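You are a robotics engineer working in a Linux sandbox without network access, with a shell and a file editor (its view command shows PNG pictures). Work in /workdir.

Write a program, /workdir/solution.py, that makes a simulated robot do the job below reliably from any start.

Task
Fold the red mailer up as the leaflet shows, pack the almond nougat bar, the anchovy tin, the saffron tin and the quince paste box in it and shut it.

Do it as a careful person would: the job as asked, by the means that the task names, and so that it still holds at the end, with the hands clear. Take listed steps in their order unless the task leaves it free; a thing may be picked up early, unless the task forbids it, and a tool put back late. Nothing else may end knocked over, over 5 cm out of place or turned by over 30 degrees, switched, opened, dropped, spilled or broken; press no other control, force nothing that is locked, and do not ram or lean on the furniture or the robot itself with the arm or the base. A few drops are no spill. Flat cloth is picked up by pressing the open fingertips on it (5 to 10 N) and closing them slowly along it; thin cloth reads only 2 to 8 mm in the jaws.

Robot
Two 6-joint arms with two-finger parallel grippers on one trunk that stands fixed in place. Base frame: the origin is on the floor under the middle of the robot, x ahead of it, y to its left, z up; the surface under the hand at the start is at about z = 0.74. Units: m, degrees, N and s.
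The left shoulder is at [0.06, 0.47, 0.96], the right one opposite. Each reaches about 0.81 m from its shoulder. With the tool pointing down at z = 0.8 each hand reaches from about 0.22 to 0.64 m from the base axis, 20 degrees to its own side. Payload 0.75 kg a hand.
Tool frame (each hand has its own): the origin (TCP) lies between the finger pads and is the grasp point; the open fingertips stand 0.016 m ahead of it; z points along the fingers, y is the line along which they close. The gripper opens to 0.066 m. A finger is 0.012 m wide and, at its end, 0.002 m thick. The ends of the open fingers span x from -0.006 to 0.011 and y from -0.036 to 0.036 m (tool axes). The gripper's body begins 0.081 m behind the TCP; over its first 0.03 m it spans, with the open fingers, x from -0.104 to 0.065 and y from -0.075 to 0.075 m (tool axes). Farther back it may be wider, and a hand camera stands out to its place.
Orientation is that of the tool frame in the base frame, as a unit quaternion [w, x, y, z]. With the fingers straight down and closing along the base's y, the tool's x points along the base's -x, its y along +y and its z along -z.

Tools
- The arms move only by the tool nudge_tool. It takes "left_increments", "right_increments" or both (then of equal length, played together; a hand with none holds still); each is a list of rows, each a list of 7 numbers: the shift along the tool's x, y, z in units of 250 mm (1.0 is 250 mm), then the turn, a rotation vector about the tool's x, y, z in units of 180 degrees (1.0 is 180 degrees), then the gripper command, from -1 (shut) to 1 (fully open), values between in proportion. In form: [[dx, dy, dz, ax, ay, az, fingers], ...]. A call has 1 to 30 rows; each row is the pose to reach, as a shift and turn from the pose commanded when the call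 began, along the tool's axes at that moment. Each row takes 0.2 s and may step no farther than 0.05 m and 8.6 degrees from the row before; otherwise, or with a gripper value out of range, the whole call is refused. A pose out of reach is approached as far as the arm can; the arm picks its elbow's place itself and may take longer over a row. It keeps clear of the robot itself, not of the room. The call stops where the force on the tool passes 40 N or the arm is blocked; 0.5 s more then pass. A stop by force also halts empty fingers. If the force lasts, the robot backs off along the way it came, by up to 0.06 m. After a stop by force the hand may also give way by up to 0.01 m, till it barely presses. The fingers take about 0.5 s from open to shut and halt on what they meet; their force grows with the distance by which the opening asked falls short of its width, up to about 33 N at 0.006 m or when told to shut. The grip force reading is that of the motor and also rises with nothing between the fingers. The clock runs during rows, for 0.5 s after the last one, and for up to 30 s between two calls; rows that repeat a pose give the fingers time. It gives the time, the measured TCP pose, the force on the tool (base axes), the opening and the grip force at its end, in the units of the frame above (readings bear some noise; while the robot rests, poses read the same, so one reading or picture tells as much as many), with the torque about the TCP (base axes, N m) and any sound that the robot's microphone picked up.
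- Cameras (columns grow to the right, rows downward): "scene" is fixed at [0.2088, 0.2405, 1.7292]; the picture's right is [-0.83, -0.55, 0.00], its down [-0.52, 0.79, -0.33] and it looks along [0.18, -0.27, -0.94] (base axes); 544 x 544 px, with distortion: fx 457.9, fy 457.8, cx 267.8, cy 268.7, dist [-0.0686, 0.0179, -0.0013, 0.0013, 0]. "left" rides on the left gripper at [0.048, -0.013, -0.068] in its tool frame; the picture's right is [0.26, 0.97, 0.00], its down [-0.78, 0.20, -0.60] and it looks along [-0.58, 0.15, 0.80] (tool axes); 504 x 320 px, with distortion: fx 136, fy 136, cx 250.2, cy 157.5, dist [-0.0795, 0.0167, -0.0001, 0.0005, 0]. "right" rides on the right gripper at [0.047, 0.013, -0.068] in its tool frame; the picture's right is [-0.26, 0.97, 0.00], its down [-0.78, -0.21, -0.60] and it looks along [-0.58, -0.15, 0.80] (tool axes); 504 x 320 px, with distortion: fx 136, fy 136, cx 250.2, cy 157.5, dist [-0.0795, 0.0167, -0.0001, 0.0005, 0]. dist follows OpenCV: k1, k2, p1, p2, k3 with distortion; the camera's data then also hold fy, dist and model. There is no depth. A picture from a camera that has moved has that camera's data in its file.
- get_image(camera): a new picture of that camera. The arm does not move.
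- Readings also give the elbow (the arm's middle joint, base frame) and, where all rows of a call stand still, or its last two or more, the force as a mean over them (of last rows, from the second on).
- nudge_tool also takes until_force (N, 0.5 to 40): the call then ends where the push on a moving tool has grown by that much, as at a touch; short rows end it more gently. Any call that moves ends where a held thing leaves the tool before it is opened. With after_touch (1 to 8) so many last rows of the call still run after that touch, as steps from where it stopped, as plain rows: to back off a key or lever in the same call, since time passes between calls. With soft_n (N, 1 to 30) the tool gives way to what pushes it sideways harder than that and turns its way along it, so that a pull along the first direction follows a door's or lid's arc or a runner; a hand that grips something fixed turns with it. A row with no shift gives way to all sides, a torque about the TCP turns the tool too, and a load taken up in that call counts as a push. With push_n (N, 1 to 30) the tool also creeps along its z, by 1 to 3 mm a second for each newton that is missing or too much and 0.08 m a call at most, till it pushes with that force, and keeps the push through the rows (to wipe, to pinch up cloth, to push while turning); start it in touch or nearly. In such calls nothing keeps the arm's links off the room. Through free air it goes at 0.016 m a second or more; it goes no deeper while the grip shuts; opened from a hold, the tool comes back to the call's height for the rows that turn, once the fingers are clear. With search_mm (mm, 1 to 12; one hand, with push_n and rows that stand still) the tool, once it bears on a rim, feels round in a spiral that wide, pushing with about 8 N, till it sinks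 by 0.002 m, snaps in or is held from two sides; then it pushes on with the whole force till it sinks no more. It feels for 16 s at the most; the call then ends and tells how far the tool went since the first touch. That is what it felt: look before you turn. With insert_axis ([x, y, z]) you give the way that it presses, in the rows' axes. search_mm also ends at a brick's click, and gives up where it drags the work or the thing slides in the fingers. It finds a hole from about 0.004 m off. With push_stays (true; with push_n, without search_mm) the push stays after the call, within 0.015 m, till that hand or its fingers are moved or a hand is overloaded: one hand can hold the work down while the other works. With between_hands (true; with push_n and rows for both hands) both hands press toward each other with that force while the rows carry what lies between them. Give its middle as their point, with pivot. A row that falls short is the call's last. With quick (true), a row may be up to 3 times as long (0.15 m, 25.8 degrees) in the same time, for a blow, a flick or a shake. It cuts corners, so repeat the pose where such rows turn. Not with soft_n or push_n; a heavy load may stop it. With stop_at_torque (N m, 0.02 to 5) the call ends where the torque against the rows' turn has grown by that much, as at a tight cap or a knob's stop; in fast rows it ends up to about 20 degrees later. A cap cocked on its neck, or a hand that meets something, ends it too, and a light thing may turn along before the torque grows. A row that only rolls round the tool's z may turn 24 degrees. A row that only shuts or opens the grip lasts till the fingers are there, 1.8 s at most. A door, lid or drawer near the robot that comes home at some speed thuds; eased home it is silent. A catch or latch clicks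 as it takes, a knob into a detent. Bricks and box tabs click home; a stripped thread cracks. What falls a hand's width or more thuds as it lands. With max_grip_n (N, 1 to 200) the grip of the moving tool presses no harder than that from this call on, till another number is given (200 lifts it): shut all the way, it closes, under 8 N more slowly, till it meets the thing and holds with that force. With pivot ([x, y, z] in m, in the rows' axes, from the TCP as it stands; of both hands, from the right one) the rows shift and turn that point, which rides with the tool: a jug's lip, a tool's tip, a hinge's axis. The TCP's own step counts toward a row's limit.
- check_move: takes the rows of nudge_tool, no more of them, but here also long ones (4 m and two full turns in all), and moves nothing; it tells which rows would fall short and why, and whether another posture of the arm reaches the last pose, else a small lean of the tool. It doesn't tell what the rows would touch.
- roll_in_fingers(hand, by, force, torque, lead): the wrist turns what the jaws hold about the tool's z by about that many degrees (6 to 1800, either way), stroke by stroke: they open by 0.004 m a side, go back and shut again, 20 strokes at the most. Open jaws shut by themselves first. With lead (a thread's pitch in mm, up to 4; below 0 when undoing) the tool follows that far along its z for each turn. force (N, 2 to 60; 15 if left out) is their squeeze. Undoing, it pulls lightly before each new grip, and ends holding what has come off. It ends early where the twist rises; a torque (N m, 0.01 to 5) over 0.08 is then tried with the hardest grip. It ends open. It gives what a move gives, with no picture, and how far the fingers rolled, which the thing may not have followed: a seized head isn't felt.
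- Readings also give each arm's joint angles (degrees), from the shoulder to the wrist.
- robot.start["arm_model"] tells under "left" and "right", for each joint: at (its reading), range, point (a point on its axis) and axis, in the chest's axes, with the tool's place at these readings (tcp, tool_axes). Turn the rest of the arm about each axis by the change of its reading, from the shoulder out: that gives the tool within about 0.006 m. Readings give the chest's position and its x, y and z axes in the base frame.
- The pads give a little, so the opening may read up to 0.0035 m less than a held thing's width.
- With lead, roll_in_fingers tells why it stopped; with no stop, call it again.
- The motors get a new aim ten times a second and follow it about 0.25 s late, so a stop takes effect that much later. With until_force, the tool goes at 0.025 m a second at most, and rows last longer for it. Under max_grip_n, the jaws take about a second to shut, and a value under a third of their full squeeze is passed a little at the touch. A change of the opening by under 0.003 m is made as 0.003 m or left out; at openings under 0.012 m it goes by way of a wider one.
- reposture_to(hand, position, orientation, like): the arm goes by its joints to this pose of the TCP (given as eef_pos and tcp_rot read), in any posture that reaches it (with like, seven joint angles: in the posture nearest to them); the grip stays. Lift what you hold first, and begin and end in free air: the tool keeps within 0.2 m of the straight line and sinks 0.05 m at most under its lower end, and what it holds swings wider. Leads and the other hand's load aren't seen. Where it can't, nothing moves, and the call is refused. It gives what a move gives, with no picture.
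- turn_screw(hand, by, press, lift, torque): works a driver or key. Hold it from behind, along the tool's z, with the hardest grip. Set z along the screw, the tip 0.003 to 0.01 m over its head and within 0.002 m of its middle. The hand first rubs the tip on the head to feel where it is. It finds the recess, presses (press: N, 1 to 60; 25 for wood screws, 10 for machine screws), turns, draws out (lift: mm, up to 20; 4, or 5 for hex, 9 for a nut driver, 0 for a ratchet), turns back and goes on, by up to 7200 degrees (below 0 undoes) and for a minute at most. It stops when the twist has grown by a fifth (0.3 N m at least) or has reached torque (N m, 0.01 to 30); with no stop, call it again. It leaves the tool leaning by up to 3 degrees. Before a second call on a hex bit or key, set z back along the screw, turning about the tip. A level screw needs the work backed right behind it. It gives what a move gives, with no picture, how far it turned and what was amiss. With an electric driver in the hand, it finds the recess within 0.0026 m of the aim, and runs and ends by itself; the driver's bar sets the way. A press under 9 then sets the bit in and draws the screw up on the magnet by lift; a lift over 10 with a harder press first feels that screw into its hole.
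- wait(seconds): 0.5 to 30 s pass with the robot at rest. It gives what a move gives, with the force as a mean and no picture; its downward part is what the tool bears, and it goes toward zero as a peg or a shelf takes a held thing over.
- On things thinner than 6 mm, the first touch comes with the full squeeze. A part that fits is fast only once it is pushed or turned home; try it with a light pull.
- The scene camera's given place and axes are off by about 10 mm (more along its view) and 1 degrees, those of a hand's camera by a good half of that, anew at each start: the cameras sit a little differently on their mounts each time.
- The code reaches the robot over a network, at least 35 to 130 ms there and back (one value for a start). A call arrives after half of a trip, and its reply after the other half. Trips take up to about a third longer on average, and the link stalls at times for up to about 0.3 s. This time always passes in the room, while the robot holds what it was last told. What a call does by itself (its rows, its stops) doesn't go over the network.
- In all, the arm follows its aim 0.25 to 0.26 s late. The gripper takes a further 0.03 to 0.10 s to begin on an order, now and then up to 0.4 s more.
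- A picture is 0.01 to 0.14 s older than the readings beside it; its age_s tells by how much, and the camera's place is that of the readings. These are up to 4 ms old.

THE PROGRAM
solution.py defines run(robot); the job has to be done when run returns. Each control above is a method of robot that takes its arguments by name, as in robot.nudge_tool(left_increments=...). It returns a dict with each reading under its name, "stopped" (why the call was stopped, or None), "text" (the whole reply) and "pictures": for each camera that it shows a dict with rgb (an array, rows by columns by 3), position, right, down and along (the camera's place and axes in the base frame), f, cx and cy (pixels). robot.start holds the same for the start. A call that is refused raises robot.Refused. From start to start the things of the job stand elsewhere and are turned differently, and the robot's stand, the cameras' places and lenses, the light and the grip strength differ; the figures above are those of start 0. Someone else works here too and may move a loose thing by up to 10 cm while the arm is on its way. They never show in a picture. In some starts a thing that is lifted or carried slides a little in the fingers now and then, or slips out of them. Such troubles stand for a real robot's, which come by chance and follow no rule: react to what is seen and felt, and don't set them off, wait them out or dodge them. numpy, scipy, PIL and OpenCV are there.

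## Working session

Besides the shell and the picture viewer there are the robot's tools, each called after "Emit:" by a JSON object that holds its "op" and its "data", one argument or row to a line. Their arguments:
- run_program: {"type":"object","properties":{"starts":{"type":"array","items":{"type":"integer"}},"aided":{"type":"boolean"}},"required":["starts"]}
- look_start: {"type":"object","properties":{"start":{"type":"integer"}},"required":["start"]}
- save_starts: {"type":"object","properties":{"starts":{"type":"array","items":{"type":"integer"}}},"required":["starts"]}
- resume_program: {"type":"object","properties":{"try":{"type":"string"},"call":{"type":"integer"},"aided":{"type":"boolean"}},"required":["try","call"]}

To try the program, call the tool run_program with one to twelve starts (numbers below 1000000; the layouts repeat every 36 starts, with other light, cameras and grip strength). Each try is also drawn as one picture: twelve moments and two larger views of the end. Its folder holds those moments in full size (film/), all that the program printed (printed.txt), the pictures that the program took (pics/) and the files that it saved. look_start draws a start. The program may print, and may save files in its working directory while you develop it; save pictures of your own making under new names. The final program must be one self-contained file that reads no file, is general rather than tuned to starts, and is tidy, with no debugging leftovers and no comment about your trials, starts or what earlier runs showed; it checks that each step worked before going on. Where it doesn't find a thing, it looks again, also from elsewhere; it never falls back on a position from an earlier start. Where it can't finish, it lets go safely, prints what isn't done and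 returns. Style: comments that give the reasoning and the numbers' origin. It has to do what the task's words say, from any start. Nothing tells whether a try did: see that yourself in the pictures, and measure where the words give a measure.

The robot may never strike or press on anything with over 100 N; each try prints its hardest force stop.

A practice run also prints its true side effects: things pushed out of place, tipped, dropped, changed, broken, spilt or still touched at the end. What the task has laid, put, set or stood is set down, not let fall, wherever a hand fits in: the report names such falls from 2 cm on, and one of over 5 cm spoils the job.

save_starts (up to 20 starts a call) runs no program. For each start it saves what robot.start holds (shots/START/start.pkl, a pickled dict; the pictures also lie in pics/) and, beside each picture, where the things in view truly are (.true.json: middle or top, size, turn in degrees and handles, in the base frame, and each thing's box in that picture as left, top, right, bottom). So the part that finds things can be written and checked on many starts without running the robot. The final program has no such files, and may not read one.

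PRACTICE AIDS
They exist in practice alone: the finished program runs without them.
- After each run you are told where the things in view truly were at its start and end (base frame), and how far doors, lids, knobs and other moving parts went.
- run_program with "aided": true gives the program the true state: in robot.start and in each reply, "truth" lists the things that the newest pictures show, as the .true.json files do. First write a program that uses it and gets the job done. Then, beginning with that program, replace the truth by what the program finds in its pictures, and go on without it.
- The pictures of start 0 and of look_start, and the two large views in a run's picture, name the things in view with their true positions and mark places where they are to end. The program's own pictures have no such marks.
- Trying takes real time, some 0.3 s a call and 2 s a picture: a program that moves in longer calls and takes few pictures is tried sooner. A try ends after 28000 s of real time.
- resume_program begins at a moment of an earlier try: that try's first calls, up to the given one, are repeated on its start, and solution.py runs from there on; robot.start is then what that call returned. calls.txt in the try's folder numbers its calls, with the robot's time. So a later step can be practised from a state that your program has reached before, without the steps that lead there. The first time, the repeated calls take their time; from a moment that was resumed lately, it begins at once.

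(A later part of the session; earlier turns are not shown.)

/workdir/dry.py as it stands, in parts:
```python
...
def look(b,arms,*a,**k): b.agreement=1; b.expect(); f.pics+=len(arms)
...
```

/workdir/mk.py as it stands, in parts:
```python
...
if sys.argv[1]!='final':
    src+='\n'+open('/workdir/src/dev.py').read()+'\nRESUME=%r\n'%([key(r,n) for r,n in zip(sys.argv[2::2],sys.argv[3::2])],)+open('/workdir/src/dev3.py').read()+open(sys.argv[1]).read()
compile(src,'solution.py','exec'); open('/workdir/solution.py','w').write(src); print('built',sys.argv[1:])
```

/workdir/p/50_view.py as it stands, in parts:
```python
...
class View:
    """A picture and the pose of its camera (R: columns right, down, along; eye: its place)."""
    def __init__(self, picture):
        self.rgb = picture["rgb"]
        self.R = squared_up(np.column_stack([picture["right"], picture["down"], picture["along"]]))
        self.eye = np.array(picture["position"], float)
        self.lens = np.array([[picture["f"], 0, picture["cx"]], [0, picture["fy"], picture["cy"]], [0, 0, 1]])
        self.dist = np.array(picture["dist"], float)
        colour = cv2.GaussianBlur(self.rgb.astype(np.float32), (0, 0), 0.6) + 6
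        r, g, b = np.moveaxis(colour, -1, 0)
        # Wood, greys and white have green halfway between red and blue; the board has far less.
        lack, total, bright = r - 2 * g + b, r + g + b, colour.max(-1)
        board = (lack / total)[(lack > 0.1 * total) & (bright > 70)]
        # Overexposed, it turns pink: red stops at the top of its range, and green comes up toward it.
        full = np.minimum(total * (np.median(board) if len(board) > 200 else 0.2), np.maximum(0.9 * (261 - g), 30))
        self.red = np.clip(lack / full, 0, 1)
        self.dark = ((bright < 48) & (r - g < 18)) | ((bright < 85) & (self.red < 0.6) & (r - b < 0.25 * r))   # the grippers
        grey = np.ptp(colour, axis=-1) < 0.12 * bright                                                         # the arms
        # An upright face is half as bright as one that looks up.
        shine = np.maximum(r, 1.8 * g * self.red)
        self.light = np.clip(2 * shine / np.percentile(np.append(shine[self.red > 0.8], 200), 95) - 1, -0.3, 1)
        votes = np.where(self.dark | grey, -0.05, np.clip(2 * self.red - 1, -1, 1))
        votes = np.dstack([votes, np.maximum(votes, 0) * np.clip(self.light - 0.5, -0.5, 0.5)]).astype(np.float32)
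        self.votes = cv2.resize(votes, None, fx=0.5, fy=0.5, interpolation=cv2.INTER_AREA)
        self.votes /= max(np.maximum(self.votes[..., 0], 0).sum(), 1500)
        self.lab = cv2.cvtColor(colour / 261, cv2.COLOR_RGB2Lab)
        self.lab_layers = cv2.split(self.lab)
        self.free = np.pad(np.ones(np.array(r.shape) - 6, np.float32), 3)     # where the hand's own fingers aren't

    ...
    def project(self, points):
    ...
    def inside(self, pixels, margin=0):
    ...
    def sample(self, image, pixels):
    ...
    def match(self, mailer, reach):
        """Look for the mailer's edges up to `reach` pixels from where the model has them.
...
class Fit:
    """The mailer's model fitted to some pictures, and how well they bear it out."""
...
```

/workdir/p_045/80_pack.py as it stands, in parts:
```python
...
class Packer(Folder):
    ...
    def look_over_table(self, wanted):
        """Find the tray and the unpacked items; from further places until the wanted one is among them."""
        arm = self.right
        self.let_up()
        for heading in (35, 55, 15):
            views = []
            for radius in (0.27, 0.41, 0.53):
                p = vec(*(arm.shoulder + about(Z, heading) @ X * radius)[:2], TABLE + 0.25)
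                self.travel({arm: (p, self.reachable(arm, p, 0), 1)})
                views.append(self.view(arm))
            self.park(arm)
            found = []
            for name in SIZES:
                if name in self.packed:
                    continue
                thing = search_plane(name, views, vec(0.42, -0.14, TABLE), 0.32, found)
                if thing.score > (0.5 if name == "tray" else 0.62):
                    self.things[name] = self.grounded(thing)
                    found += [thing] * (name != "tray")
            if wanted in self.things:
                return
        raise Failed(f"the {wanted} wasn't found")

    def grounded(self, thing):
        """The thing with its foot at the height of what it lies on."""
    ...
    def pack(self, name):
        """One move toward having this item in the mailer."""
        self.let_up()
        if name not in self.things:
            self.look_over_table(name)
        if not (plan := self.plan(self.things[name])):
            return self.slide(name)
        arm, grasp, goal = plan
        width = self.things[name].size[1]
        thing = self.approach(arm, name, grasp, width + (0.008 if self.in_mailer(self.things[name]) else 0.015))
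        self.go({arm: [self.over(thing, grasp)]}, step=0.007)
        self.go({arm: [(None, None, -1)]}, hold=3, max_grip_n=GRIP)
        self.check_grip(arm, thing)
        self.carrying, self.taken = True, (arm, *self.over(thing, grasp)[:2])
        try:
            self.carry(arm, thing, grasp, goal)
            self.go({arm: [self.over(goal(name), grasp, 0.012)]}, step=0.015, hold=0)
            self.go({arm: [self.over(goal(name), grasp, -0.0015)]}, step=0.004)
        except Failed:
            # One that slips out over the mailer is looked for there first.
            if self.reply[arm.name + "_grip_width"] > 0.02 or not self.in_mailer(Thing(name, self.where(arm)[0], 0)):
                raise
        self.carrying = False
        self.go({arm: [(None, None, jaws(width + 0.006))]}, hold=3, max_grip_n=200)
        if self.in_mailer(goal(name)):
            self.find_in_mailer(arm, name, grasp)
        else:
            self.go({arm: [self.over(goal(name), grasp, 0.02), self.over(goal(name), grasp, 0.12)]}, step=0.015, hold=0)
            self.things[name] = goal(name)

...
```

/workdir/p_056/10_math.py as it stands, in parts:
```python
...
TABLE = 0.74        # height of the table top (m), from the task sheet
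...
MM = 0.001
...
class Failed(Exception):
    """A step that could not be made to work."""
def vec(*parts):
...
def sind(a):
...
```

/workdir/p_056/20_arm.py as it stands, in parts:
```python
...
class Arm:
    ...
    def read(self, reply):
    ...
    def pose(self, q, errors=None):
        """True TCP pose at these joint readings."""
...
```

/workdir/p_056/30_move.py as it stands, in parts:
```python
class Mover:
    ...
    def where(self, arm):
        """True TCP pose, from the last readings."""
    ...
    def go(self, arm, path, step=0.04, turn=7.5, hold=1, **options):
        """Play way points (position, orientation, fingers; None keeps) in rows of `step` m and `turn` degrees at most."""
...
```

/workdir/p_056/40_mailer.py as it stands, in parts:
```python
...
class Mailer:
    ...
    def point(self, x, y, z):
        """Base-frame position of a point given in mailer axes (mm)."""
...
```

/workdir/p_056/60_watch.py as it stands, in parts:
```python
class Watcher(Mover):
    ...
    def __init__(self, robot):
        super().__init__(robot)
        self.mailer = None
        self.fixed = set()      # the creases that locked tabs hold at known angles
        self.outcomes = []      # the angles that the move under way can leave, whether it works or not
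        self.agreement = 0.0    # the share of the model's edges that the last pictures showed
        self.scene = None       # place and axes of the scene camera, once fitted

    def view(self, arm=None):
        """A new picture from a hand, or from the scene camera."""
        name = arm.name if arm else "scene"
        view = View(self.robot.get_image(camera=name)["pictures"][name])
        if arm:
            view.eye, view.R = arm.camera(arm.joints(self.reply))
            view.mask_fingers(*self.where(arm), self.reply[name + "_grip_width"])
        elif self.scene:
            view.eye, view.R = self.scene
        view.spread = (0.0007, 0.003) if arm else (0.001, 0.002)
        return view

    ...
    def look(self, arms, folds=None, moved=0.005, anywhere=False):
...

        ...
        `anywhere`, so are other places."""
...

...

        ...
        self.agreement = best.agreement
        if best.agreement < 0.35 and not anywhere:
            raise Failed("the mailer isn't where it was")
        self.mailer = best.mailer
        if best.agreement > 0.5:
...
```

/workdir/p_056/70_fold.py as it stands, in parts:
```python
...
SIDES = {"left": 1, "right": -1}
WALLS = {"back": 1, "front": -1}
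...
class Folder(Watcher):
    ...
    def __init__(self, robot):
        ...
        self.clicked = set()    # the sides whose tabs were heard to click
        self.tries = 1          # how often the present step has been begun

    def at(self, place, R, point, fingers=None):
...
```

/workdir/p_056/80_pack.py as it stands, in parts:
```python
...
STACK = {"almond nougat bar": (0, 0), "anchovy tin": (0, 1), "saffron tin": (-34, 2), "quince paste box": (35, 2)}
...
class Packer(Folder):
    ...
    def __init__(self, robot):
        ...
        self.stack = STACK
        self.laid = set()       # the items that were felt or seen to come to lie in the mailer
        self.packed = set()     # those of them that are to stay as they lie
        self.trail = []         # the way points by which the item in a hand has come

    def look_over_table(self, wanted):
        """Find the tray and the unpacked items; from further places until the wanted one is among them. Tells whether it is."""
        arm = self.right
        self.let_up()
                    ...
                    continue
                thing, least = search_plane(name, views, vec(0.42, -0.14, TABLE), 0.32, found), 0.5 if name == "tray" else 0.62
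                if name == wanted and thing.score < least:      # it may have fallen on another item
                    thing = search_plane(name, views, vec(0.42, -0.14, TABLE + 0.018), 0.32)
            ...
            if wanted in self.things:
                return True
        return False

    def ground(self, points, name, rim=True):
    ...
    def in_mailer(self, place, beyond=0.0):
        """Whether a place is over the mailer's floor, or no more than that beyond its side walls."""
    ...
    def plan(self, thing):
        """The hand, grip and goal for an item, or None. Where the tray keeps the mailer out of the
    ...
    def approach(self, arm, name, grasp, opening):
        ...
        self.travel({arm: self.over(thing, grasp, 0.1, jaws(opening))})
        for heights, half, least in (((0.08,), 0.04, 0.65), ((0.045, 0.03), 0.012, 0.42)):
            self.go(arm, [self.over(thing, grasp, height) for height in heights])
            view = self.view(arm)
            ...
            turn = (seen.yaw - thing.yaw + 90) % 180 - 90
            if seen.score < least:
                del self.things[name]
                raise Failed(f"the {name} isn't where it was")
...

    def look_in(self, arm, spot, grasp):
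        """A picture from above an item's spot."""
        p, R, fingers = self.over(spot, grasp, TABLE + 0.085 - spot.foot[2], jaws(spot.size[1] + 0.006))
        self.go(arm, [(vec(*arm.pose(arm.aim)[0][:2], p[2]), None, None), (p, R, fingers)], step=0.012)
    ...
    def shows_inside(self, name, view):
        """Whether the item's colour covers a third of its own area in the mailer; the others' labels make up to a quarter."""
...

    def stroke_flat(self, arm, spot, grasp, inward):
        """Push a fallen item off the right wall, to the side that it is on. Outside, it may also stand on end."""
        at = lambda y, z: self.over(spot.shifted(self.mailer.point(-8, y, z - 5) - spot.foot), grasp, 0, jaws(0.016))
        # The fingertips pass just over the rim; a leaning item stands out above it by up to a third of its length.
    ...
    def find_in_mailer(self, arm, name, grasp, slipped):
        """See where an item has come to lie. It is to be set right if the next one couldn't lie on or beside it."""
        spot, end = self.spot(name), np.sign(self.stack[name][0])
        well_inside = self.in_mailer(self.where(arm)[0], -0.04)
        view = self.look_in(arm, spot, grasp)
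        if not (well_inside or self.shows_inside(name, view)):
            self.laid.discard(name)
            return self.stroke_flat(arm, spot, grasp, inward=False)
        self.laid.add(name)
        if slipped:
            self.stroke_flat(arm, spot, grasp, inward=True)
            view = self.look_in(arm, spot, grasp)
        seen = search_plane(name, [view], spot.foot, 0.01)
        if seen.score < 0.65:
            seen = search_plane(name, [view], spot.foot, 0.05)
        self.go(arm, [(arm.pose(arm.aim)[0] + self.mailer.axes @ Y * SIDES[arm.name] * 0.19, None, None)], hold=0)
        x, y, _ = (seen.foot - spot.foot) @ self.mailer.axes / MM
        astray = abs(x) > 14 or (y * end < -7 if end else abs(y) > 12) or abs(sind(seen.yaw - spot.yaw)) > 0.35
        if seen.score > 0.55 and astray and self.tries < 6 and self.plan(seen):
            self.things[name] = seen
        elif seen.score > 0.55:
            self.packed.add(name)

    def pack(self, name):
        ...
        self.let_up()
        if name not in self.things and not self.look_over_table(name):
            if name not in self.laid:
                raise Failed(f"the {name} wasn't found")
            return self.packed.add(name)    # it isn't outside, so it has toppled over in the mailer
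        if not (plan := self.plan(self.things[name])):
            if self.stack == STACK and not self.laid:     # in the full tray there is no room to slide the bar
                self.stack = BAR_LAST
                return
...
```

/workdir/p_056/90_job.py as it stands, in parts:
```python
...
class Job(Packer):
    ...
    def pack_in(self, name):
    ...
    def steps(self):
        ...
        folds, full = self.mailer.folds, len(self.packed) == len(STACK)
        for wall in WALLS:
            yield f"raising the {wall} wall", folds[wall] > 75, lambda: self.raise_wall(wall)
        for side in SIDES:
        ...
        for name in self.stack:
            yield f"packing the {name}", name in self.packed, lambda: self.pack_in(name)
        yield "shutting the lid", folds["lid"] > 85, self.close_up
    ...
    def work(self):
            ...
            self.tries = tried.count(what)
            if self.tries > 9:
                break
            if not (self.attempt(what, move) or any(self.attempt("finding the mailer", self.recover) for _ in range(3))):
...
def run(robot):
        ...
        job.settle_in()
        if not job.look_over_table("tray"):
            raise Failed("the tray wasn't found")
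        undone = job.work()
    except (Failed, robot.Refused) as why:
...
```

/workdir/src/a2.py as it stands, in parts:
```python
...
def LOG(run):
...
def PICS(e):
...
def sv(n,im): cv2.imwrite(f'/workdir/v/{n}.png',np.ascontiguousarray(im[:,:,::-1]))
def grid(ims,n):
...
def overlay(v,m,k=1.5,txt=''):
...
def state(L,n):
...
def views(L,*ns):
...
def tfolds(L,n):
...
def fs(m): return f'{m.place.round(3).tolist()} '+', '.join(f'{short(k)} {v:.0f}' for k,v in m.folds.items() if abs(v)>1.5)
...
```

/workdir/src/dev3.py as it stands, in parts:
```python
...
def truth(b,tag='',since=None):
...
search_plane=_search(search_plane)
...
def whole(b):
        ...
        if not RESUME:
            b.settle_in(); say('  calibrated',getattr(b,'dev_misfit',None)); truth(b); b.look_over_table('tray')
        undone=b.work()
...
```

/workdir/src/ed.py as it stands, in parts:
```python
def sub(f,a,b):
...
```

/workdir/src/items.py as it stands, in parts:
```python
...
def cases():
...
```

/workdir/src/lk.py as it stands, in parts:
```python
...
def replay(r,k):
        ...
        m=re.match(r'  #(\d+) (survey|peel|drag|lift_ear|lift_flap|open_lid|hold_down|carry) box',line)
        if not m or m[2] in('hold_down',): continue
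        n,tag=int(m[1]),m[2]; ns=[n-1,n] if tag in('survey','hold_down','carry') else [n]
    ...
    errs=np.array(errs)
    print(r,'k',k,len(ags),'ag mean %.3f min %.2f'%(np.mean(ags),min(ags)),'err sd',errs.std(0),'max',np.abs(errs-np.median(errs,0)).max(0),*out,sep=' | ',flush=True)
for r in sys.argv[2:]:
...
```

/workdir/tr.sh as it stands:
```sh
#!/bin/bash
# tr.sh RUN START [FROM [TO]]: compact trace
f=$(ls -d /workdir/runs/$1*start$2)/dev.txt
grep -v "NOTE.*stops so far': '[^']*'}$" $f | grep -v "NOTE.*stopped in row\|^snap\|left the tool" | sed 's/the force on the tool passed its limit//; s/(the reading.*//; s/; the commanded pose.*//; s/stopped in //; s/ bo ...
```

```bash
cd /workdir && export OMP_NUM_THREADS=1 && python3 - <<'E'
exec(open('/workdir/src/ed.py').read())
sub('p/50_view.py','''        self.dark = ((bright < 48) & (r - g < 18)) | ((bright < 85) & (self.red < 0.6) & (r - b < 0.25 * r))   # the grippers
        grey = np.ptp(colour, axis=-1) < 0.12 * bright                                                         # the arms
''','''        # The grippers are dark, and the arms grey.
        self.dark = ((bright < 48) & (r - g < 18)) | ((bright < 85) & (self.red < 0.6) & (r - b < 0.25 * r))
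        self.grey = np.ptp(colour, axis=-1) < 0.12 * bright
''')
sub('p/50_view.py','np.where(self.dark | grey,','np.where(self.dark | self.grey,')
sub('p/50_view.py','''3)     # where the hand's own fingers aren't''','''3)     # where the robot isn't in the way''')
sub('p/60_watch.py','''            view.eye, view.R = self.scene
''','''            view.eye, view.R = self.scene
            view.free[view.grey] = 0
''')
E
sed -i "s/if not m or m\[2\] in('hold_down',): continue/if not m or (os.environ.get('ONLY') and m[2] not in os.environ['ONLY']): continue/; s/print(r,'k',k,len(ags),/print(r,'k',k,len(ags),np.array(ags) if len(ags)<12 else '',/" src/lk.py
time (ONLY=hold_down,carry P=p_056 python3 src/lk.py 1 056_235 055_184 054_151 055_210 > /tmp/c1.txt &  ONLY=hold_down,carry python3 src/lk.py 1 056_235 055_184 054_151 055_210 > /tmp/c2.txt; wait); cat /tmp/c1.txt /tmp/c2.txt | cut -c1-330
```

```text
056_235 | k | 1.0 | 10 | [0.86 0.76 0.77 0.63 0.74 0.7  0.69 0.7  0.67 0.76] | ag mean 0.727 min 0.63 | err sd | [0.67 0.81] | max | [1.36 1.37] | 202 hold_down FAILED | 216 hold_down FAILED
055_184 | k | 1.0 | 10 | [0.81 0.87 0.9  0.72 0.76 0.76 0.7  0.6  0.64 0.68] | ag mean 0.743 min 0.60 | err sd | [0.66 0.74] | max | [1.79 1.83] | 461 carry ag 0.64 {'LW': (96, 105)} | 473 hold_down ag 0.68 {'LW': (96, 108)}
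054_151 | k | 1.0 | 10 | [0.82 0.81 0.9  0.71 0.83 0.86 0.88 0.81 0.79 0.83] | ag mean 0.824 min 0.71 | err sd | [0.49 0.61] | max | [0.95 1.2 ]
055_210 | k | 1.0 | 10 | [0.87 0.9  0.88 0.62 0.69 0.84 0.82 0.77 0.65 0.71] | ag mean 0.775 min 0.62 | err sd | [0.81 0.97] | max | [1.48 1.37] | 459 carry ag 0.65 {'tuck': (67, 81)} | 471 hold_down ag 0.71 {'tuck': (67, 84)}
056_235 | k | 1.0 | 10 | [0.86 0.78 0.76 0.64 0.76 0.72 0.72 0.74 0.68 0.76] | ag mean 0.743 min 0.64 | err sd | [0.71 0.89] | max | [1.38 1.78] | 202 hold_down FAILED | 216 hold_down FAILED
055_184 | k | 1.0 | 10 | [0.9  0.89 0.9  0.72 0.75 0.75 0.7  0.66 0.66 0.69] | ag mean 0.763 min 0.66 | err sd | [0.7  0.82] | max | [1.73 1.64] | 441 carry ag 0.66 {'LW': (96, 103)} | 461 carry ag 0.66 {'LW': (96, 106)} | 473 hold_down ag 0.69 {'LW': (96, 107)}
054_151 | k | 1.0 | 10 | [0.86 0.78 0.87 0.71 0.83 0.85 0.88 0.84 0.79 0.82] | ag mean 0.823 min 0.71 | err sd | [0.48 0.75] | max | [0.95 1.52]
055_210 | k | 1.0 | 10 | [0.93 0.92 0.89 0.62 0.75 0.85 0.85 0.77 0.65 0.72] | ag mean 0.795 min 0.62 | err sd | [0.83 0.98] | max | [1.55 1.36] | 459 carry ag 0.65 {'tuck': (67, 81)} | 471 hold_down ag 0.72 {'tuck': (67, 84)}
real	1m25.006s
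user	2m43.781s
sys	0m3.175s
```

```bash
cd /workdir && export OMP_NUM_THREADS=1 && cat > /tmp/a.py <<'E'
exec(open('/workdir/src/a2.py').read())
L=LOG('056_235'); b=state(L,200); ims=[]
vs=views(L,201,202)
f=Fit(b.mailer,vs,{'right front ear':3},0.003); print(f.agreement,fs(f.mailer),fs(tfolds(L,202)))
for v in vs:
    o,fo,off,P,g=v.match(f.mailer,2); print(len(o),(fo&(abs(off)<1.5)).sum())
    im=overlay(v,f.mailer,1.6); ims.append(im[:520])
ims+=[cv2.resize(np.dstack([v.red*255,v.light.clip(0,1)*255,v.free*255]).astype(np.uint8),None,fx=1.6,fy=1.6)[:520] for v in vs]
sv('a',grid(ims,2))
E
python3 /tmp/a.py
```

```text
0.31797235023041476 [0.407, 0.1, -181.4] front 90, back 90, LFE 90, LBE 90, LO 90, LR 80, LI 100, RFE -2, RBE -15 [0.406, 0.103, 179.0] front 89, back 88, LFE 90, LBE 90, LO 90, LR 81, LI 98, RFE -13, RBE -13
198 95
456 111
```

View /workdir/v/a.png

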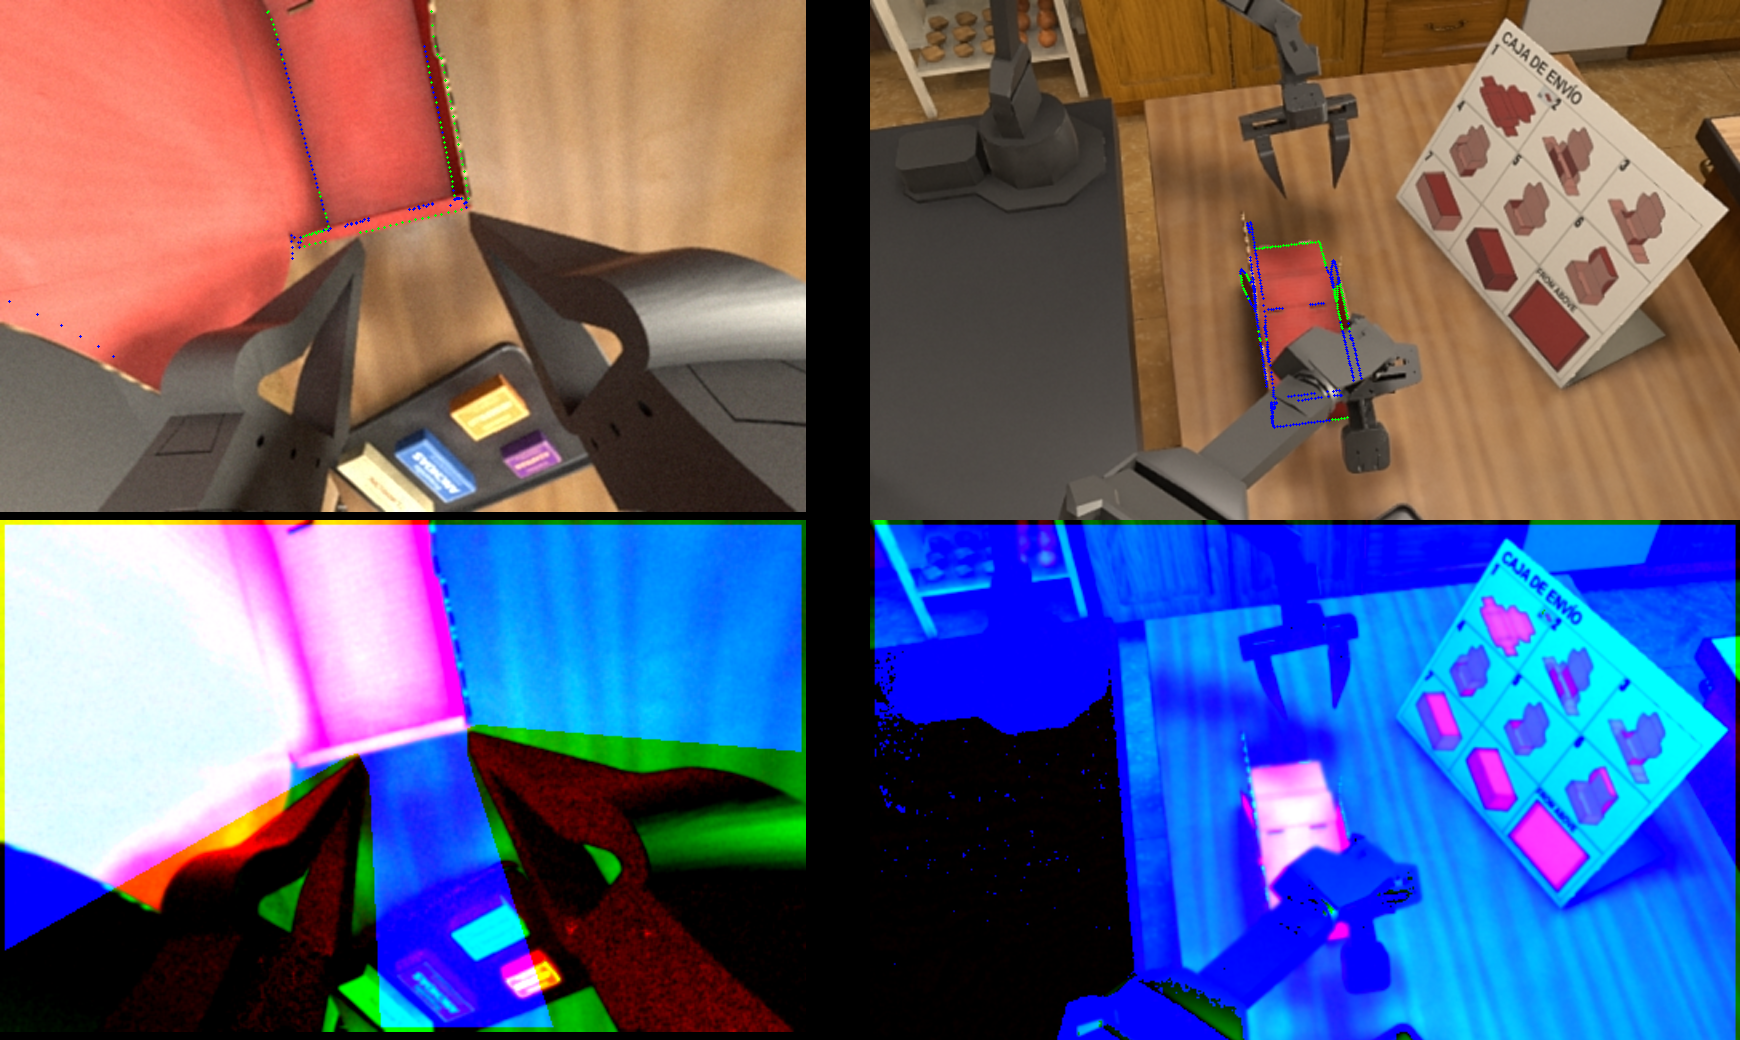

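```bash
cd /workdir && export OMP_NUM_THREADS=1 && cat > /tmp/a.py <<'E'
exec(open('/workdir/src/a2.py').read())
R=[]
for r in sorted(os.listdir('runs')):
    if r[:3]<'044' or not os.path.exists(f'runs/{r}/log.pkl'): continue
    L=LOG(r)
    if L[0]['kind']!='start' or L[0]['r'].get('time',9)>1: continue
    v=View(PICS(L[0])['scene']); c=cv2.GaussianBlur(v.rgb.astype(np.float32),(0,0),0.6)+6; s=np.ptp(c,axis=-1)/c.max(-1)
    st=L[0]['r']; el=np.array(st['left_elbow']); w=np.array(st['left_eef_pos'])+Z*0.2
    arm=v.project(np.array([el+(w-el)*t for t in np.linspace(0.3,1,30)])); arm=arm[v.inside(arm)]
    P=np.array([(x,y,TABLE) for x in np.linspace(0.3,0.6,12) for y in np.linspace(0.42,0.55,5)]+[(x,y,TABLE) for x in np.linspace(0.3,0.55,12) for y in np.linspace(-0.5,-0.42,3)]); u=v.project(P); u=u[v.inside(u)]
    R.append((np.median(v.sample(s,arm)),np.percentile(v.sample(s,u),50)))
R=np.array(R); print(len(R)); print('arm',np.sort(R[:,0])[::-1][:20], np.median(R[:,0])); print('table',np.sort(R[:,1])[:20],np.median(R[:,1]))
E
python3 /tmp/a.py
```

```text
67
arm [0.28 0.23 0.16 0.15 0.15 0.14 0.13 0.13 0.13 0.12 0.12 0.11 0.11 0.11 0.1  0.1  0.1  0.1  0.1  0.1 ] 0.063992515
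table [0.06 0.13 0.28 0.28 0.29 0.3  0.31 0.31 0.32 0.32 0.33 0.33 0.33 0.33 0.34 0.34 0.34 0.34 0.34 0.35] 0.37056792
```

```bash
cd /workdir && export OMP_NUM_THREADS=1 && python3 - <<'E'
exec(open('/workdir/src/ed.py').read())
sub('p/50_view.py','''        # The grippers are dark, and the arms grey.
''','''        # The grippers are dark, and the arms have next to no colour.
''')
sub('p/50_view.py','''        self.grey = np.ptp(colour, axis=-1) < 0.12 * bright
''','''        self.strength = np.ptp(colour, axis=-1) / bright
''')
sub('p/50_view.py','np.where(self.dark | self.grey,','np.where(self.dark | (self.strength < 0.12),')
sub('p/60_watch.py','''            view.free[view.grey] = 0
''','''            view.free[view.strength < 0.2] = 0      # the arms; the wood has 0.3 or more
''')
sub('p/60_watch.py','''        if best.agreement < 0.35 and not anywhere:
''','''        # Before a further try the mailer has been surveyed, so a poor match is then likelier due to a hand in the way.
        if best.agreement < (0.35 if self.tries == 1 else 0.25) and not anywhere:
''')
sub('p/60_watch.py','''        self.scene = None       # place and axes of the scene camera, once fitted
''','''        self.scene = None       # place and axes of the scene camera, once fitted
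        self.tries = 1          # how often the present step has been begun
''')
sub('p/70_fold.py','''        self.tries = 1          # how often the present step has been begun
''','')
E
time (ONLY=hold_down,carry python3 src/lk.py 1 056_235 055_184 > /tmp/c1.txt &  python3 src/lk.py 1 056_235 > /tmp/c2.txt; wait); cat /tmp/c1.txt /tmp/c2.txt | cut -c1-630
```

```text
056_235 | k | 1.0 | 12 |  | ag mean 0.750 min 0.41 | err sd | [0.64 0.86] | max | [1.3  1.44] | 202 hold_down ag 0.41 {} | 216 hold_down ag 0.44 {}
055_184 | k | 1.0 | 10 | [0.91 0.89 0.89 0.72 0.76 0.75 0.69 0.64 0.66 0.69] | ag mean 0.761 min 0.64 | err sd | [0.7  0.81] | max | [1.71 1.55] | 461 carry ag 0.66 {'LW': (96, 106)} | 473 hold_down ag 0.69 {'LW': (96, 107)}
056_235 | k | 1.0 | 45 |  | ag mean 0.797 min 0.41 | err sd | [0.9  1.13] | max | [2.17 3.59] | 146 survey ag 0.87 {'front': (99, 91)} | 150 peel ag 0.78 {'front': (99, 89)} | 159 lift_flap ag 0.84 {'front': (99, 90)} | 170 survey ag 0.83 {'front': (99, 90), 'LO': (0, 24), 'LR': (45, 52)} | 202 hold_down ag 0.41 {} | 216 hold_down ag 0.44 {} | 266 survey ag 0.79 {'RO': (1, 23)} | 279 survey ag 0.87 {'RR': (80, 93)}
real	2m11.619s
user	2m49.552s
sys	0m2.669s
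```

```bash
cd /workdir && python3 - <<'E'
exec(open('/workdir/src/ed.py').read())
f='p/80_pack.py'
sub(f,'''        self.laid = set()       # the items that were felt or seen to come to lie in the mailer
        self.packed = set()     # those of them that are to stay as they lie
''','''        self.packed = set()     # the items in the mailer; one that is still among the things is to be set right
''')
sub(f,'''        """Find the tray and the unpacked items; from further places until the wanted one is among them. Tells whether it is."""
''','''        """Find the tray and the unpacked items; from further places until the wanted one is among them."""
''')
sub(f,'''                thing, least = search_plane(name, views, vec(0.42, -0.14, TABLE), 0.32, found), 0.5 if name == "tray" else 0.62
''','''                # Other things score up to 0.6. Glare can bring the right one below that, so further tries ask less.
                least = 0.62 - 0.05 * min(self.tries - 1, 3) * (name == wanted)
                thing = search_plane(name, views, vec(0.42, -0.14, TABLE), 0.32, found)
''')
sub(f,'''                return True
        return False
''','''                return
        raise Failed(f"the {wanted} wasn't found")
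''')
sub(f,'''        for heights, half, least in (((0.08,), 0.04, 0.65), ((0.045, 0.03), 0.012, 0.42)):
''','''        for heights, half in (((0.08,), 0.04), ((0.045, 0.03), 0.012)):
''')
sub(f,'''            if seen.score < least:
''','''            # Glare can hide its colour, so less is asked of a find that agrees with the last one.
            if seen.score < (0.42 if abs(turn) < 15 and np.abs(seen.foot - thing.foot).max() < 0.015 else 0.65):
''')
sub(f,'''        """See where an item has come to lie. It is to be set right if the next one couldn't lie on or beside it."""
        spot, end = self.spot(name), np.sign(self.stack[name][0])
        well_inside = self.in_mailer(self.where(arm)[0], -0.04)
        view = self.look_in(arm, spot, grasp)
        if not (well_inside or self.shows_inside(name, view)):
            self.laid.discard(name)
            return self.stroke_flat(arm, spot, grasp, inward=False)
        self.laid.add(name)
        if slipped:
            self.stroke_flat(arm, spot, grasp, inward=True)
            view = self.look_in(arm, spot, grasp)
        seen = search_plane(name, [view], spot.foot, 0.01)
        if seen.score < 0.65:
            seen = search_plane(name, [view], spot.foot, 0.05)
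        self.go(arm, [(arm.pose(arm.aim)[0] + self.mailer.axes @ Y * SIDES[arm.name] * 0.19, None, None)], hold=0)
        x, y, _ = (seen.foot - spot.foot) @ self.mailer.axes / MM
        astray = abs(x) > 14 or (y * end < -7 if end else abs(y) > 12) or abs(sind(seen.yaw - spot.yaw)) > 0.35
        if seen.score > 0.55 and astray and self.tries < 6 and self.plan(seen):
            self.things[name] = seen
        elif seen.score > 0.55:
            self.packed.add(name)
''','''        """See where an item has come to lie. It is to be set right if the next one or a wing could land on it."""
        well_inside = self.in_mailer(self.where(arm)[0], -0.04)
        view = self.look_in(arm, name, grasp)
        if slipped and (well_inside or self.shows_inside(name, view)):
            self.stroke_flat(arm, name, grasp, inward=True)
            view = self.look_in(arm, name, grasp)
        if not (well_inside or self.shows_inside(name, view)):
            self.packed.discard(name)
            return self.stroke_flat(arm, name, grasp, inward=False)
        self.packed.add(name)
        self.go(arm, [(arm.pose(arm.aim)[0] + self.mailer.axes @ Y * SIDES[arm.name] * 0.19, None, None)])
        if slipped:     # the stroke has pushed the mailer, too
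            self.look([arm, None], moved=0.012, anywhere=True)
        spot = self.spot(name)
        seen = search_plane(name, [view], spot.foot, 0.01)
        if seen.score < 0.65:
            seen = search_plane(name, [view], spot.foot, 0.05)
        # The wings come down 10 mm from the bar's ends, and the two short items lie 11 mm apart.
        x, y, _ = (seen.foot - spot.foot) @ self.mailer.axes / MM
        astray = abs(x) > 14 or abs(y) > 7.5 or abs(sind(seen.yaw - spot.yaw)) > 0.35
        if seen.score > 0.55 and astray and self.tries < 6 and self.plan(seen):
            self.things[name] = seen
''')
sub(f,'''    def look_in(self, arm, spot, grasp):
        """A picture from above an item's spot."""
''','''    def look_in(self, arm, name, grasp):
        """A picture from above an item's spot."""
        spot = self.spot(name)
''')
sub(f,'''    def stroke_flat(self, arm, spot, grasp, inward):
        """Push a fallen item off the right wall, to the side that it is on. Outside, it may also stand on end."""
''','''    def stroke_flat(self, arm, name, grasp, inward):
        """Push a fallen item off the right wall, to the side that it is on. Outside, it may also stand on end."""
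        spot = self.spot(name)
''')
sub(f,'''        if name not in self.things and not self.look_over_table(name):
            if name not in self.laid:
                raise Failed(f"the {name} wasn't found")
            return self.packed.add(name)    # it isn't outside, so it has toppled over in the mailer
        if not (plan := self.plan(self.things[name])):
            if self.stack == STACK and not self.laid:     # in the full tray there is no room to slide the bar
''','''        if name not in self.things:
            self.look_over_table(name)
        if not (plan := self.plan(self.things[name])):
            if name in self.packed:     # there is no room to set it right after all
                del self.things[name]
                return
            if self.stack == STACK and not self.packed:     # in the full tray there is no room to slide the bar
''')
f='p/90_job.py'
sub(f,'''        for wall in WALLS:
            yield f"raising the {wall} wall"''','''        yield "finding the tray", "tray" in self.things, lambda: self.look_over_table("tray")
        for wall in WALLS:
            yield f"raising the {wall} wall"''')
sub(f,'''name in self.packed, lambda: self.pack_in(name)''','''name in self.packed - set(self.things), lambda: self.pack_in(name)''')
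sub(f,'''            if self.tries > 9:
''','''            # A lid that stays ajar has something under it, and is not to be forced.
            if self.tries > (4 if move == self.close_up else 9):
''')
sub(f,'''        if not job.look_over_table("tray"):
            raise Failed("the tray wasn't found")
''','')
sub('src/dev3.py',"; truth(b); b.look_over_table('tray')","; truth(b)")
E
cat dry.py | head -80; cat dryall.sh; cat exp/drops.py
```

```text
#!/usr/bin/env python3
"""dry.py [-g|-w] START...: run the p/*.py program on a kinematic stand-in (catches reach errors and typos); -g prints all clearances, -w only the worrying ones"""
import sys,pickle,json,os,glob,types,numpy as np
S=types.ModuleType('S'); src=''.join(open(f).read() for f in sorted(glob.glob('/workdir/p/*.py'))); open('/tmp/drysol.py','w').write(src); exec(compile(src,'/tmp/drysol.py','exec'),S.__dict__)
W='-w' in sys.argv; G='-g' in sys.argv or W; args=[a for a in sys.argv[1:] if a[0]!='-']
S.pickle=pickle; S.short=lambda n:''.join(w[0] for w in n.split()).upper() if ' ' in n else n
exec(open('/workdir/src/col.py').read(),S.__dict__)
TRAYS=pickle.load(open('/workdir/src/trays.pkl','rb'))
class Fake:
    class Refused(Exception): pass
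    def __init__(s,n):
        s.start=pickle.load(open(f'/workdir/shots/{n}/start.pkl','rb')); s.T=T={}; s.n=n
        for c in('scene','left','right'):
            for t in json.load(open(f'/workdir/shots/{n}/pics/000_{c}.true.json'))['things']: T[t['name']]=t
        s.things={k:S.Thing(k,S.vec(*v[:2],.744 if k!='tray' else .74),v[2],1.) for k,v in TRAYS[n].items()}
        s.r=dict(s.start); s.r['stopped']=None; s.r['text']=''; s.r['heard']='click'; s.A={h:S.Arm(s.start,h) for h in('left','right')}; s.t=0; s.worst={}; s.calls=0; s.pics=0
    def put(s,h,p,R,q=None,f=1):
        a=s.A[h]; q=a.solve(p,R,a.aim if q is None else q); a.aim=q; a.commanded=(p,R); a.fingers=f
        s.r=dict(s.r); s.r[h+'_eef_pos']=list(p); s.r[h+'_tcp_rot']=S.to_quat(R); s.r[h+'_joint angles']=list(np.insert(np.degrees(q),2,0)); s.r['time']=s.t
        if G and p[2]<1.05 and s.b.mailer:
            for w in S.gaps(s.b.mailer,p,R,f,hand=1 if h=='left' else -1,limit=5).split():
                k,v=w.split(':'); s.worst[k]=min(s.worst.get(k,99),int(v))
            if p[2]<.86 and S.minx(p,R,f)<.19: s.worst['minx']=min(s.worst.get('minx',9),S.minx(p,R,f))
            if abs(q[4])<.12: s.worst['J5']=min(s.worst.get('J5',99),round(abs(np.degrees(q[4]))))
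            if q[2]<.47: s.worst['J3']=min(s.worst.get('J3',99),round(np.degrees(q[2])))
            o=s.A['left' if h=='right' else 'right']; P=lambda p,R,f,k:np.vstack(list(S.parts(f,k).values()))[::7]*S.MM@R.T+p
            if np.linalg.norm(o.commanded[0]-p)<.35:
                from scipy.spatial import cKDTree
                d=cKDTree(P(p,R,f,1 if h=='left' else -1)).query(P(*o.commanded,o.fingers,1 if h!='left' else -1))[0].min()*1e3
                if d<25: s.worst['hands']=min(s.worst.get('hands',99),round(d))
    def tell(s,h):
        fr=sys._getframe(); names=[]; trav=False
        while fr: 
            if fr.f_code.co_filename.endswith('drysol.py'):
                trav|=fr.f_code.co_name=='travel'
                if fr.f_code.co_name not in('g','go','play','run','main','travel','swing','turn_wrist_over','take_over','<lambda>','work'): names.append(f'{fr.f_code.co_name}:{fr.f_lineno}')
            fr=fr.f_back
        w={k:v for k,v in s.worst.items() if not(k[0]=='f' and 'table' in k and not trav)}
        if W and not trav: w={k:v for k,v in w.items() if k[:2] not in('f+','f-') and (k in('minx','J5','J3','hands') or v<-1)}
        if W and (sys._getframe(2).f_code.co_name=='play') and any('drag' in x or 'open_lid' in x or 'let_up' in x or 'press' in x for x in names[:2]) and not trav: w={k:v for k,v in w.items() if '/' not in k or 'table' in k}
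        if G and (w or not W): print(' ','T' if trav else ' ',names[:2][::-1],h,np.degrees(s.A[h.strip('*')].aim).round().astype(int).tolist(),' '.join(f'{k}:{v}' for k,v in w.items()))
        s.worst={}
    def nudge_tool(s,**k):
        s.calls+=1
        for h in s.A:
            rows=k.get(h+'_increments')
            if rows:
                p,R=s.A[h].commanded; assert len(rows)<=30
                for r in rows: r=np.array(r); s.put(h,p+R@r[:3]*.25,R@S.rotation(r[3:6]*np.pi),f=r[6])
                n=len(rows); s.r[h+'_grip_width']=max(.002,.033*(r[6]+1)); s.tell(h)
        s.t+=.2*n+.6; return s.r
    def reposture_to(s,hand,position,orientation,like=None):
        s.t+=2; s.calls+=1; s.put(hand,np.array(position),S.from_quat(orientation),np.radians(like)[S.JOINTS],s.A[hand].fingers); s.tell('*'+hand); return s.r
    def get_image(s,camera): s.pics+=1; return dict(pictures={camera:s.start['pictures'][camera]})
    def wait(s,seconds): s.t+=seconds; return s.r
def search(name,views,middle,half,taken=()):
    t=f.things[name]
    return S.Thing(name,t.foot if half>.1 else middle,t.yaw if half>.1 else sys._getframe(1).f_locals.get('thing',sys._getframe(1).f_locals.get('spot')).yaw,1.)
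S.search_plane=search; S.refine=lambda t,v:t; S.Job.holds=lambda b,a,t:True
S.Job.view=lambda b,arm=None:setattr(f,'pics',f.pics+1)
def look(b,arms,*a,**k): b.agreement=1; b.expect(); f.pics+=len(arms)
S.Job.look=look
def traced(name):
    g=getattr(S.Job,name)
    def h(b,*a,**k):
        if name in('drag','slide'): f.extra.append(name+str(a[-1].round(2).tolist() if name=='drag' else a[0][:3]))
        if '-g' in sys.argv: print(name,a)
        return g(b,*a,**k)
    setattr(S.Job,name,h)
for k in('drag','slide','crease','fold_wall','raise_flap','roll_flap','pack','open_lid','shut_lid','recover'): traced(k)
_pg=S.Job.plan
def plan(b,t):
    r=_pg(b,t)
    if r and sys._getframe(1).f_code.co_name=='pack': f.extra.append(f"{t.name[:3]}:{r[0].name[0]}{np.degrees(np.arccos(-r[1][1][2,2])):.0f}/{t.yaw-r[2](t.name).yaw:.0f}")
    return r
S.Job.plan=plan
if '-s' in sys.argv:
    _c=S.Job.carry; SL={}
    def carry(b,arm,thing,grasp,goal):
        b.lost=False; _c(b,arm,thing,grasp,goal)
cd /workdir; (python3 dry.py $1 $(seq 0 17) > /tmp/d1.txt 2>&1 & python3 dry.py $1 $(seq 18 35) > /tmp/d2.txt 2>&1; wait); cat /tmp/d1.txt /tmp/d2.txt | sed 's/The mailer is folded, packed and shut./OK/; s/drag\[0.42, 0.1[0-9]*, -182.0\]//; s/calls [0-9]* pics [0-9]*//' | paste -sd' ' | sed 's/start /\n/g' | cut -c1-${2:-240}
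exec(open('/workdir/exp/all.py').read())
DROP={}
_go=Mover.go
def _dropping(b,arm,path,**k):
    if not DROP:
        rnd=np.random.default_rng(int(abs(b.robot.start['truth'][0]['centre'][0])*1e3+abs(b.robot.start['truth'][0]['centre'][1])*1e4))
        for n in rnd.permutation(list(STACK))[:3]: DROP[n]=[rnd.uniform(-135,-62),0]
    if b.carrying and b.carrying[1].name in DROP and len(path)==1 and path[0][0] is not None:
        d=DROP[b.carrying[1].name]; p,R=arm.pose(arm.aim); y0,y1=((x-b.mailer.point(0,0,0))@b.mailer.axes[:,1]/MM for x in(p,path[0][0]))
        if not d[1] and y0<-150 and y1>-60:
            d[1]=1; th=b.carrying[1]; at=lambda y:p+(path[0][0]-p)*(y-y0)/(y1-y0)
            _go(b,arm,[(at(d[0]),None,None)],**k); _go(b,arm,[(None,None,jaws(th.size[1]+.01))],hold=2)
            _go(b,arm,[(at(d[0]+15)+Z*.004,None,None)])
            b.robot.get_image(camera='scene'); t=b.robot.T[th.name]
            say(f"  #{b.robot.n} DROP {th.name} at y {d[0]:.0f} to",((t['centre']-b.mailer.point(0,0,0))@b.mailer.axes/MM).round(),t['yaw'],'tilt',t['tilt'])
            raise Failed('the held thing left the tool (injected)')
    return _go(b,arm,path,**k)
Mover.go=_dropping
_sf=Job.stroke_flat
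def _stroke(b,arm,spot,grasp,inward):
    _sf(b,arm,spot,grasp,inward); b.robot.get_image(camera='scene'); b.robot.get_image(camera=arm.name); t=b.robot.T[spot.name]
    say(f"  #{b.robot.n} STROKE {'in' if inward else 'out'} {spot.name} to",((t['centre']-b.mailer.point(0,0,0))@b.mailer.axes/MM).round(),t['yaw'],'tilt',t['tilt'],'age',b.robot.n-b.robot.seen[spot.name]); truth(b,'stroke',b.robot.n-1)
Job.stroke_flat=_stroke
```

```bash
cd /workdir && export OMP_NUM_THREADS=1 && cat > /tmp/a.py <<'E'
exec(open('/workdir/src/items.py').read())
C=[c for c in cases() if c['kind']=='inside' and c['score']>0.55 and c['run'][:3] in('053','054','055')]
D={}; L=None
for c in C:
    if L is None or L[0]['run']!=c['run']: L=LOG(c['run'])
    b=state(L,c['n'])
    if not b.in_mailer(c['at']): continue
    s=b.spot(c['name']); d=(c['at']-s.foot)@b.mailer.axes/MM
    T=[x for x in L if x['n']==c['n']][0]['T']; m=tfolds(L,c['n']); t=(vec(*T[c['name']]['centre'])-m.point(-1,b.stack[c['name']][0],0))@m.axes/MM
    D.setdefault(c['name'],[]).append((round(d[1]),round(t[1])))
for k,v in D.items(): print(k,sorted(v))
E
python3 /tmp/a.py > /tmp/c1.txt &
cat > /tmp/b.py <<'E'
exec(open('/workdir/src/a2.py').read())
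for r in sorted(os.listdir('runs')):
    if r[:3]<'053' or not os.path.exists(f'runs/{r}/log.pkl'): continue
    L=LOG(r)
    if len(L)<80 or '236' in r: continue
    es=[e for e in L if e['kind']=='get_image']; cams=[list(PICS(e))[0] for e in es[:40]]
    i=next(i for i in range(1,37) if cams[i-1]=='scene' and cams[i:i+3]==['right']*3)
    vs=views(L,*[e['n'] for e in es[i:i+3]]); t=search_plane('tray',vs,vec(0.42,-0.14,TABLE),0.32); T=es[i+2]['T']['black treats tray']
    neg=search_plane('tray',vs,vec(0.42,-0.14,TABLE),0.32,[t])
    print(f"{r[9:]}:{t.score:.2f}/{np.linalg.norm(t.foot[:2]-T['centre'][:2])*1e3:.0f}/{neg.score:.2f}",end='  ',flush=True)
E
python3 /tmp/b.py; wait; echo; cat /tmp/c1.txt
```

```text
108:0.92/9/0.34  110:0.92/9/0.37  114:0.91/10/0.36  115:0.91/15/0.34  118:0.85/5/0.36  Traceback (most recent call last):
  File "/tmp/a.py", line 8, in <module>
    s=b.spot(c['name']); d=(c['at']-s.foot)@b.mailer.axes/MM
  File "<string>", line 1535, in spot
AttributeError: 'Job' object has no attribute 'stack'. Did you mean: 'pack'?
Traceback (most recent call last):
  File "/tmp/b.py", line 7, in <module>
    i=next(i for i in range(1,37) if cams[i-1]=='scene' and cams[i:i+3]==['right']*3)
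StopIteration
```

```bash
cd /workdir && export OMP_NUM_THREADS=1 && sed -i "s/    b=state(L,c\['n'\])/    b=state(L,c['n']); b.stack=getattr(b,'stack',STACK)/" /tmp/a.py && sed -i "s/    i=next(i for i in range(1,37) if cams\[i-1\]=='scene' and cams\[i:i+3\]==\['right'\]\*3)/    i=next((i for i in range(1,37) if cams[i-1]=='scene' and cams[i:i+3]==['right']*3),0)\n    if not i: continue/" /tmp/b.py; python3 /tmp/a.py > /tmp/c1.txt & python3 /tmp/b.py; wait; echo; cat /tmp/c1.txt
```

```text
108:0.92/9/0.34  110:0.92/9/0.37  114:0.91/10/0.36  115:0.91/15/0.34  118:0.85/5/0.36  121:0.96/9/0.42  123:0.85/9/0.35  126:0.83/7/0.36  133:0.85/5/0.35  135:0.88/5/0.36  144:0.93/8/0.38  146:0.93/2/0.36  151:0.95/2/0.32  154:0.86/0/0.35  156:0.93/7/0.36  157:0.95/2/0.37  159:0.84/11/0.35  162:0.83/10/0.34  169:0.86/3/0.37  171:0.89/7/0.36  173:0.90/4/0.35  175:0.88/5/0.36  183:0.93/2/0.33  184:0.93/8/0.33  185:0.88/4/0.38  186:0.90/16/0.37  188:0.87/7/0.36  194:0.94/16/0.38  196:0.96/9/0.39  201:0.93/3/0.41  204:0.95/8/0.34  210:0.89/6/0.38  212:0.96/9/0.37  215:0.85/3/0.35  217:0.93/7/0.39  225:0.89/4/0.39  227:0.89/6/0.35  233:0.91/3/0.40  235:0.81/2/0.35  238:0.97/4/0.32  239:0.96/2/0.36  242:0.93/4/0.33  244:0.90/11/0.36  247:0.89/5/0.38  249:0.84/8/0.35  
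anchovy tin [(-8, -7), (-6, -5), (-4, -2), (-4, -1), (-3, -4), (-2, -2), (-2, -2), (-2, -1), (-2, 0), (-2, 0), (-1, -3), (0, -3), (0, -2), (0, -1), (0, -1), (0, 0), (0, 0), (0, 1), (0, 1), (2, -4), (2, -3), (2, 1), (2, 1), (2, 3), (2, 3), (4, 2), (4, 2), (4, 3), (4, 4), (4, 5)]
quince paste box [(-8, 1), (-6, -4), (-4, -6), (-2, -4), (-2, -4), (-2, -2), (-2, -2), (-2, -2), (-2, -1), (-2, -1), (-2, -1), (-2, 1), (-2, 1), (-2, 1), (-2, 11), (-1, 0), (0, -2), (0, -2), (0, -1), (0, -1), (0, 0), (0, 1), (0, 1), (0, 1), (0, 1), (2, 0), (2, 0), (4, 2), (4, 2), (4, 5), (7, 7)]
saffron tin [(-12, -13), (-2, -2), (-2, -1), (-1, 0), (0, -5), (0, -1), (0, -1), (0, -1), (0, -1), (0, 0), (0, 0), (0, 0), (0, 0), (0, 0), (0, 0), (0, 0), (0, 2), (1, 1), (2, -2), (2, 2), (3, 2), (4, 3), (4, 4), (6, 1), (7, 3), (7, 5), (7, 8), (50, -3)]
almond nougat bar [(-10, -14), (-6, -6), (-6, -6), (-4, -5), (-4, -4), (-4, -3), (-2, -5), (-2, -4), (-2, -4), (-2, -2), (-2, -1), (-2, -1), (-2, 0), (-1, -4), (0, -3), (0, -2), (0, -1), (0, -1), (0, 0), (0, 1), (0, 2), (0, 6), (2, -1), (2, 0), (3, -13), (3, -13), (4, 2), (4, 2), (10, 7)]
```

```bash
cd /workdir && export OMP_NUM_THREADS=1 && sed -i "s/    D.setdefault(c\['name'\],\[\])/    if abs(d[1]-t[1])>6 or abs(t[1])>9: print(c['run'],c['n'],c['name'],c['score'],d.round(),t.round())\n    D.setdefault(c['name'],[])/; s/^for k,v in D.items.*//" /tmp/a.py; python3 /tmp/a.py
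```

```text
053_start121 401 almond nougat bar 0.66 [ -0. -10.  32.] [  1. -14.  45.]
054_start162 411 saffron tin 0.74 [ 0. 50.  0.] [ 0. -3. 28.]
054_start162 555 almond nougat bar 0.76 [-2. -0.  0.] [-1.  6. 45.]
054_start171 396 anchovy tin 0.84 [-0.  2.  0.] [-2. -4. 28.]
055_start196 395 saffron tin 0.72 [-20. -12.   0.] [-18. -13.  45.]
055_start210 465 almond nougat bar 0.64 [ -6.   3. -26.] [ -1. -13.  41.]
055_start210 465 almond nougat bar 0.64 [ -6.   3. -26.] [ -1. -13.  41.]
055_start215 460 quince paste box 0.67 [  0.  -8. -18.] [ 3.  1. 38.]
055_start215 480 quince paste box 0.81 [ -4.  -2. -17.] [-3. 11. 28.]
```

```bash
cd /workdir && ./tr.sh 054 162 395 440 | cut -c1-150; python3 pv.py 054_162 411
```

```text
  #396 saffron 0.91 at 0.340 0.139 84 err -7 1 0 z [0.74, 0.756] tilt 0
  #398 saffron 0.91 at 0.340 0.139 84 err -7 1 0 z [0.74, 0.756] tilt 0
  #405 carry 0.370 0.325 -5 err -5 1 -0 ag 0.60 
  #411 saffron 0.74 at 0.366 0.342 84 err 0 54 -1 z [0.76, 0.776] tilt 0
#412 pack_in saffron tin t=954
  #418 saffron 0.35 at 0.352 0.302 164 err -14 14 79 z [0.76, 0.776] tilt 0
  FAILED 418 Failed("the saffron tin isn't where it was") ['pack_in:1791', 'pack:1640', 'approach:1578']
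#418 recover t=962
  #425 survey 0.370 0.325 -5 err -6 0 -0 ag 0.89 
#425 pack_in saffron tin t=972
 >425 look_over_table saffron tin 
  #432 tray 0.83 at 0.438 -0.106 44 err -9 -3 0 z [0.74, 0.753] tilt 0
  #432 almond 0.79 at 0.516 -0.032 136 err -2 3 2 
  #432 quince 0.91 at 0.415 -0.187 44 err -3 2 0 
  #432 saffron 0.37 at 0.143 -0.379 8 err -223 -667 -77 z [0.76, 0.776] tilt 0
  #439 tray 0.89 at 0.438 -0.106 44 err -9 -3 0 z [0.74, 0.753] tilt 0
  #439 almond 0.89 at 0.516 -0.032 132 err -2 3 -2 
  #439 quince 0.93 at 0.415 -0.187 44 err -3 2 0 
  #439 saffron 0.35 at 0.147 -0.414 16 err -219 -702 -69 z [0.76, 0.776] tilt 0
```

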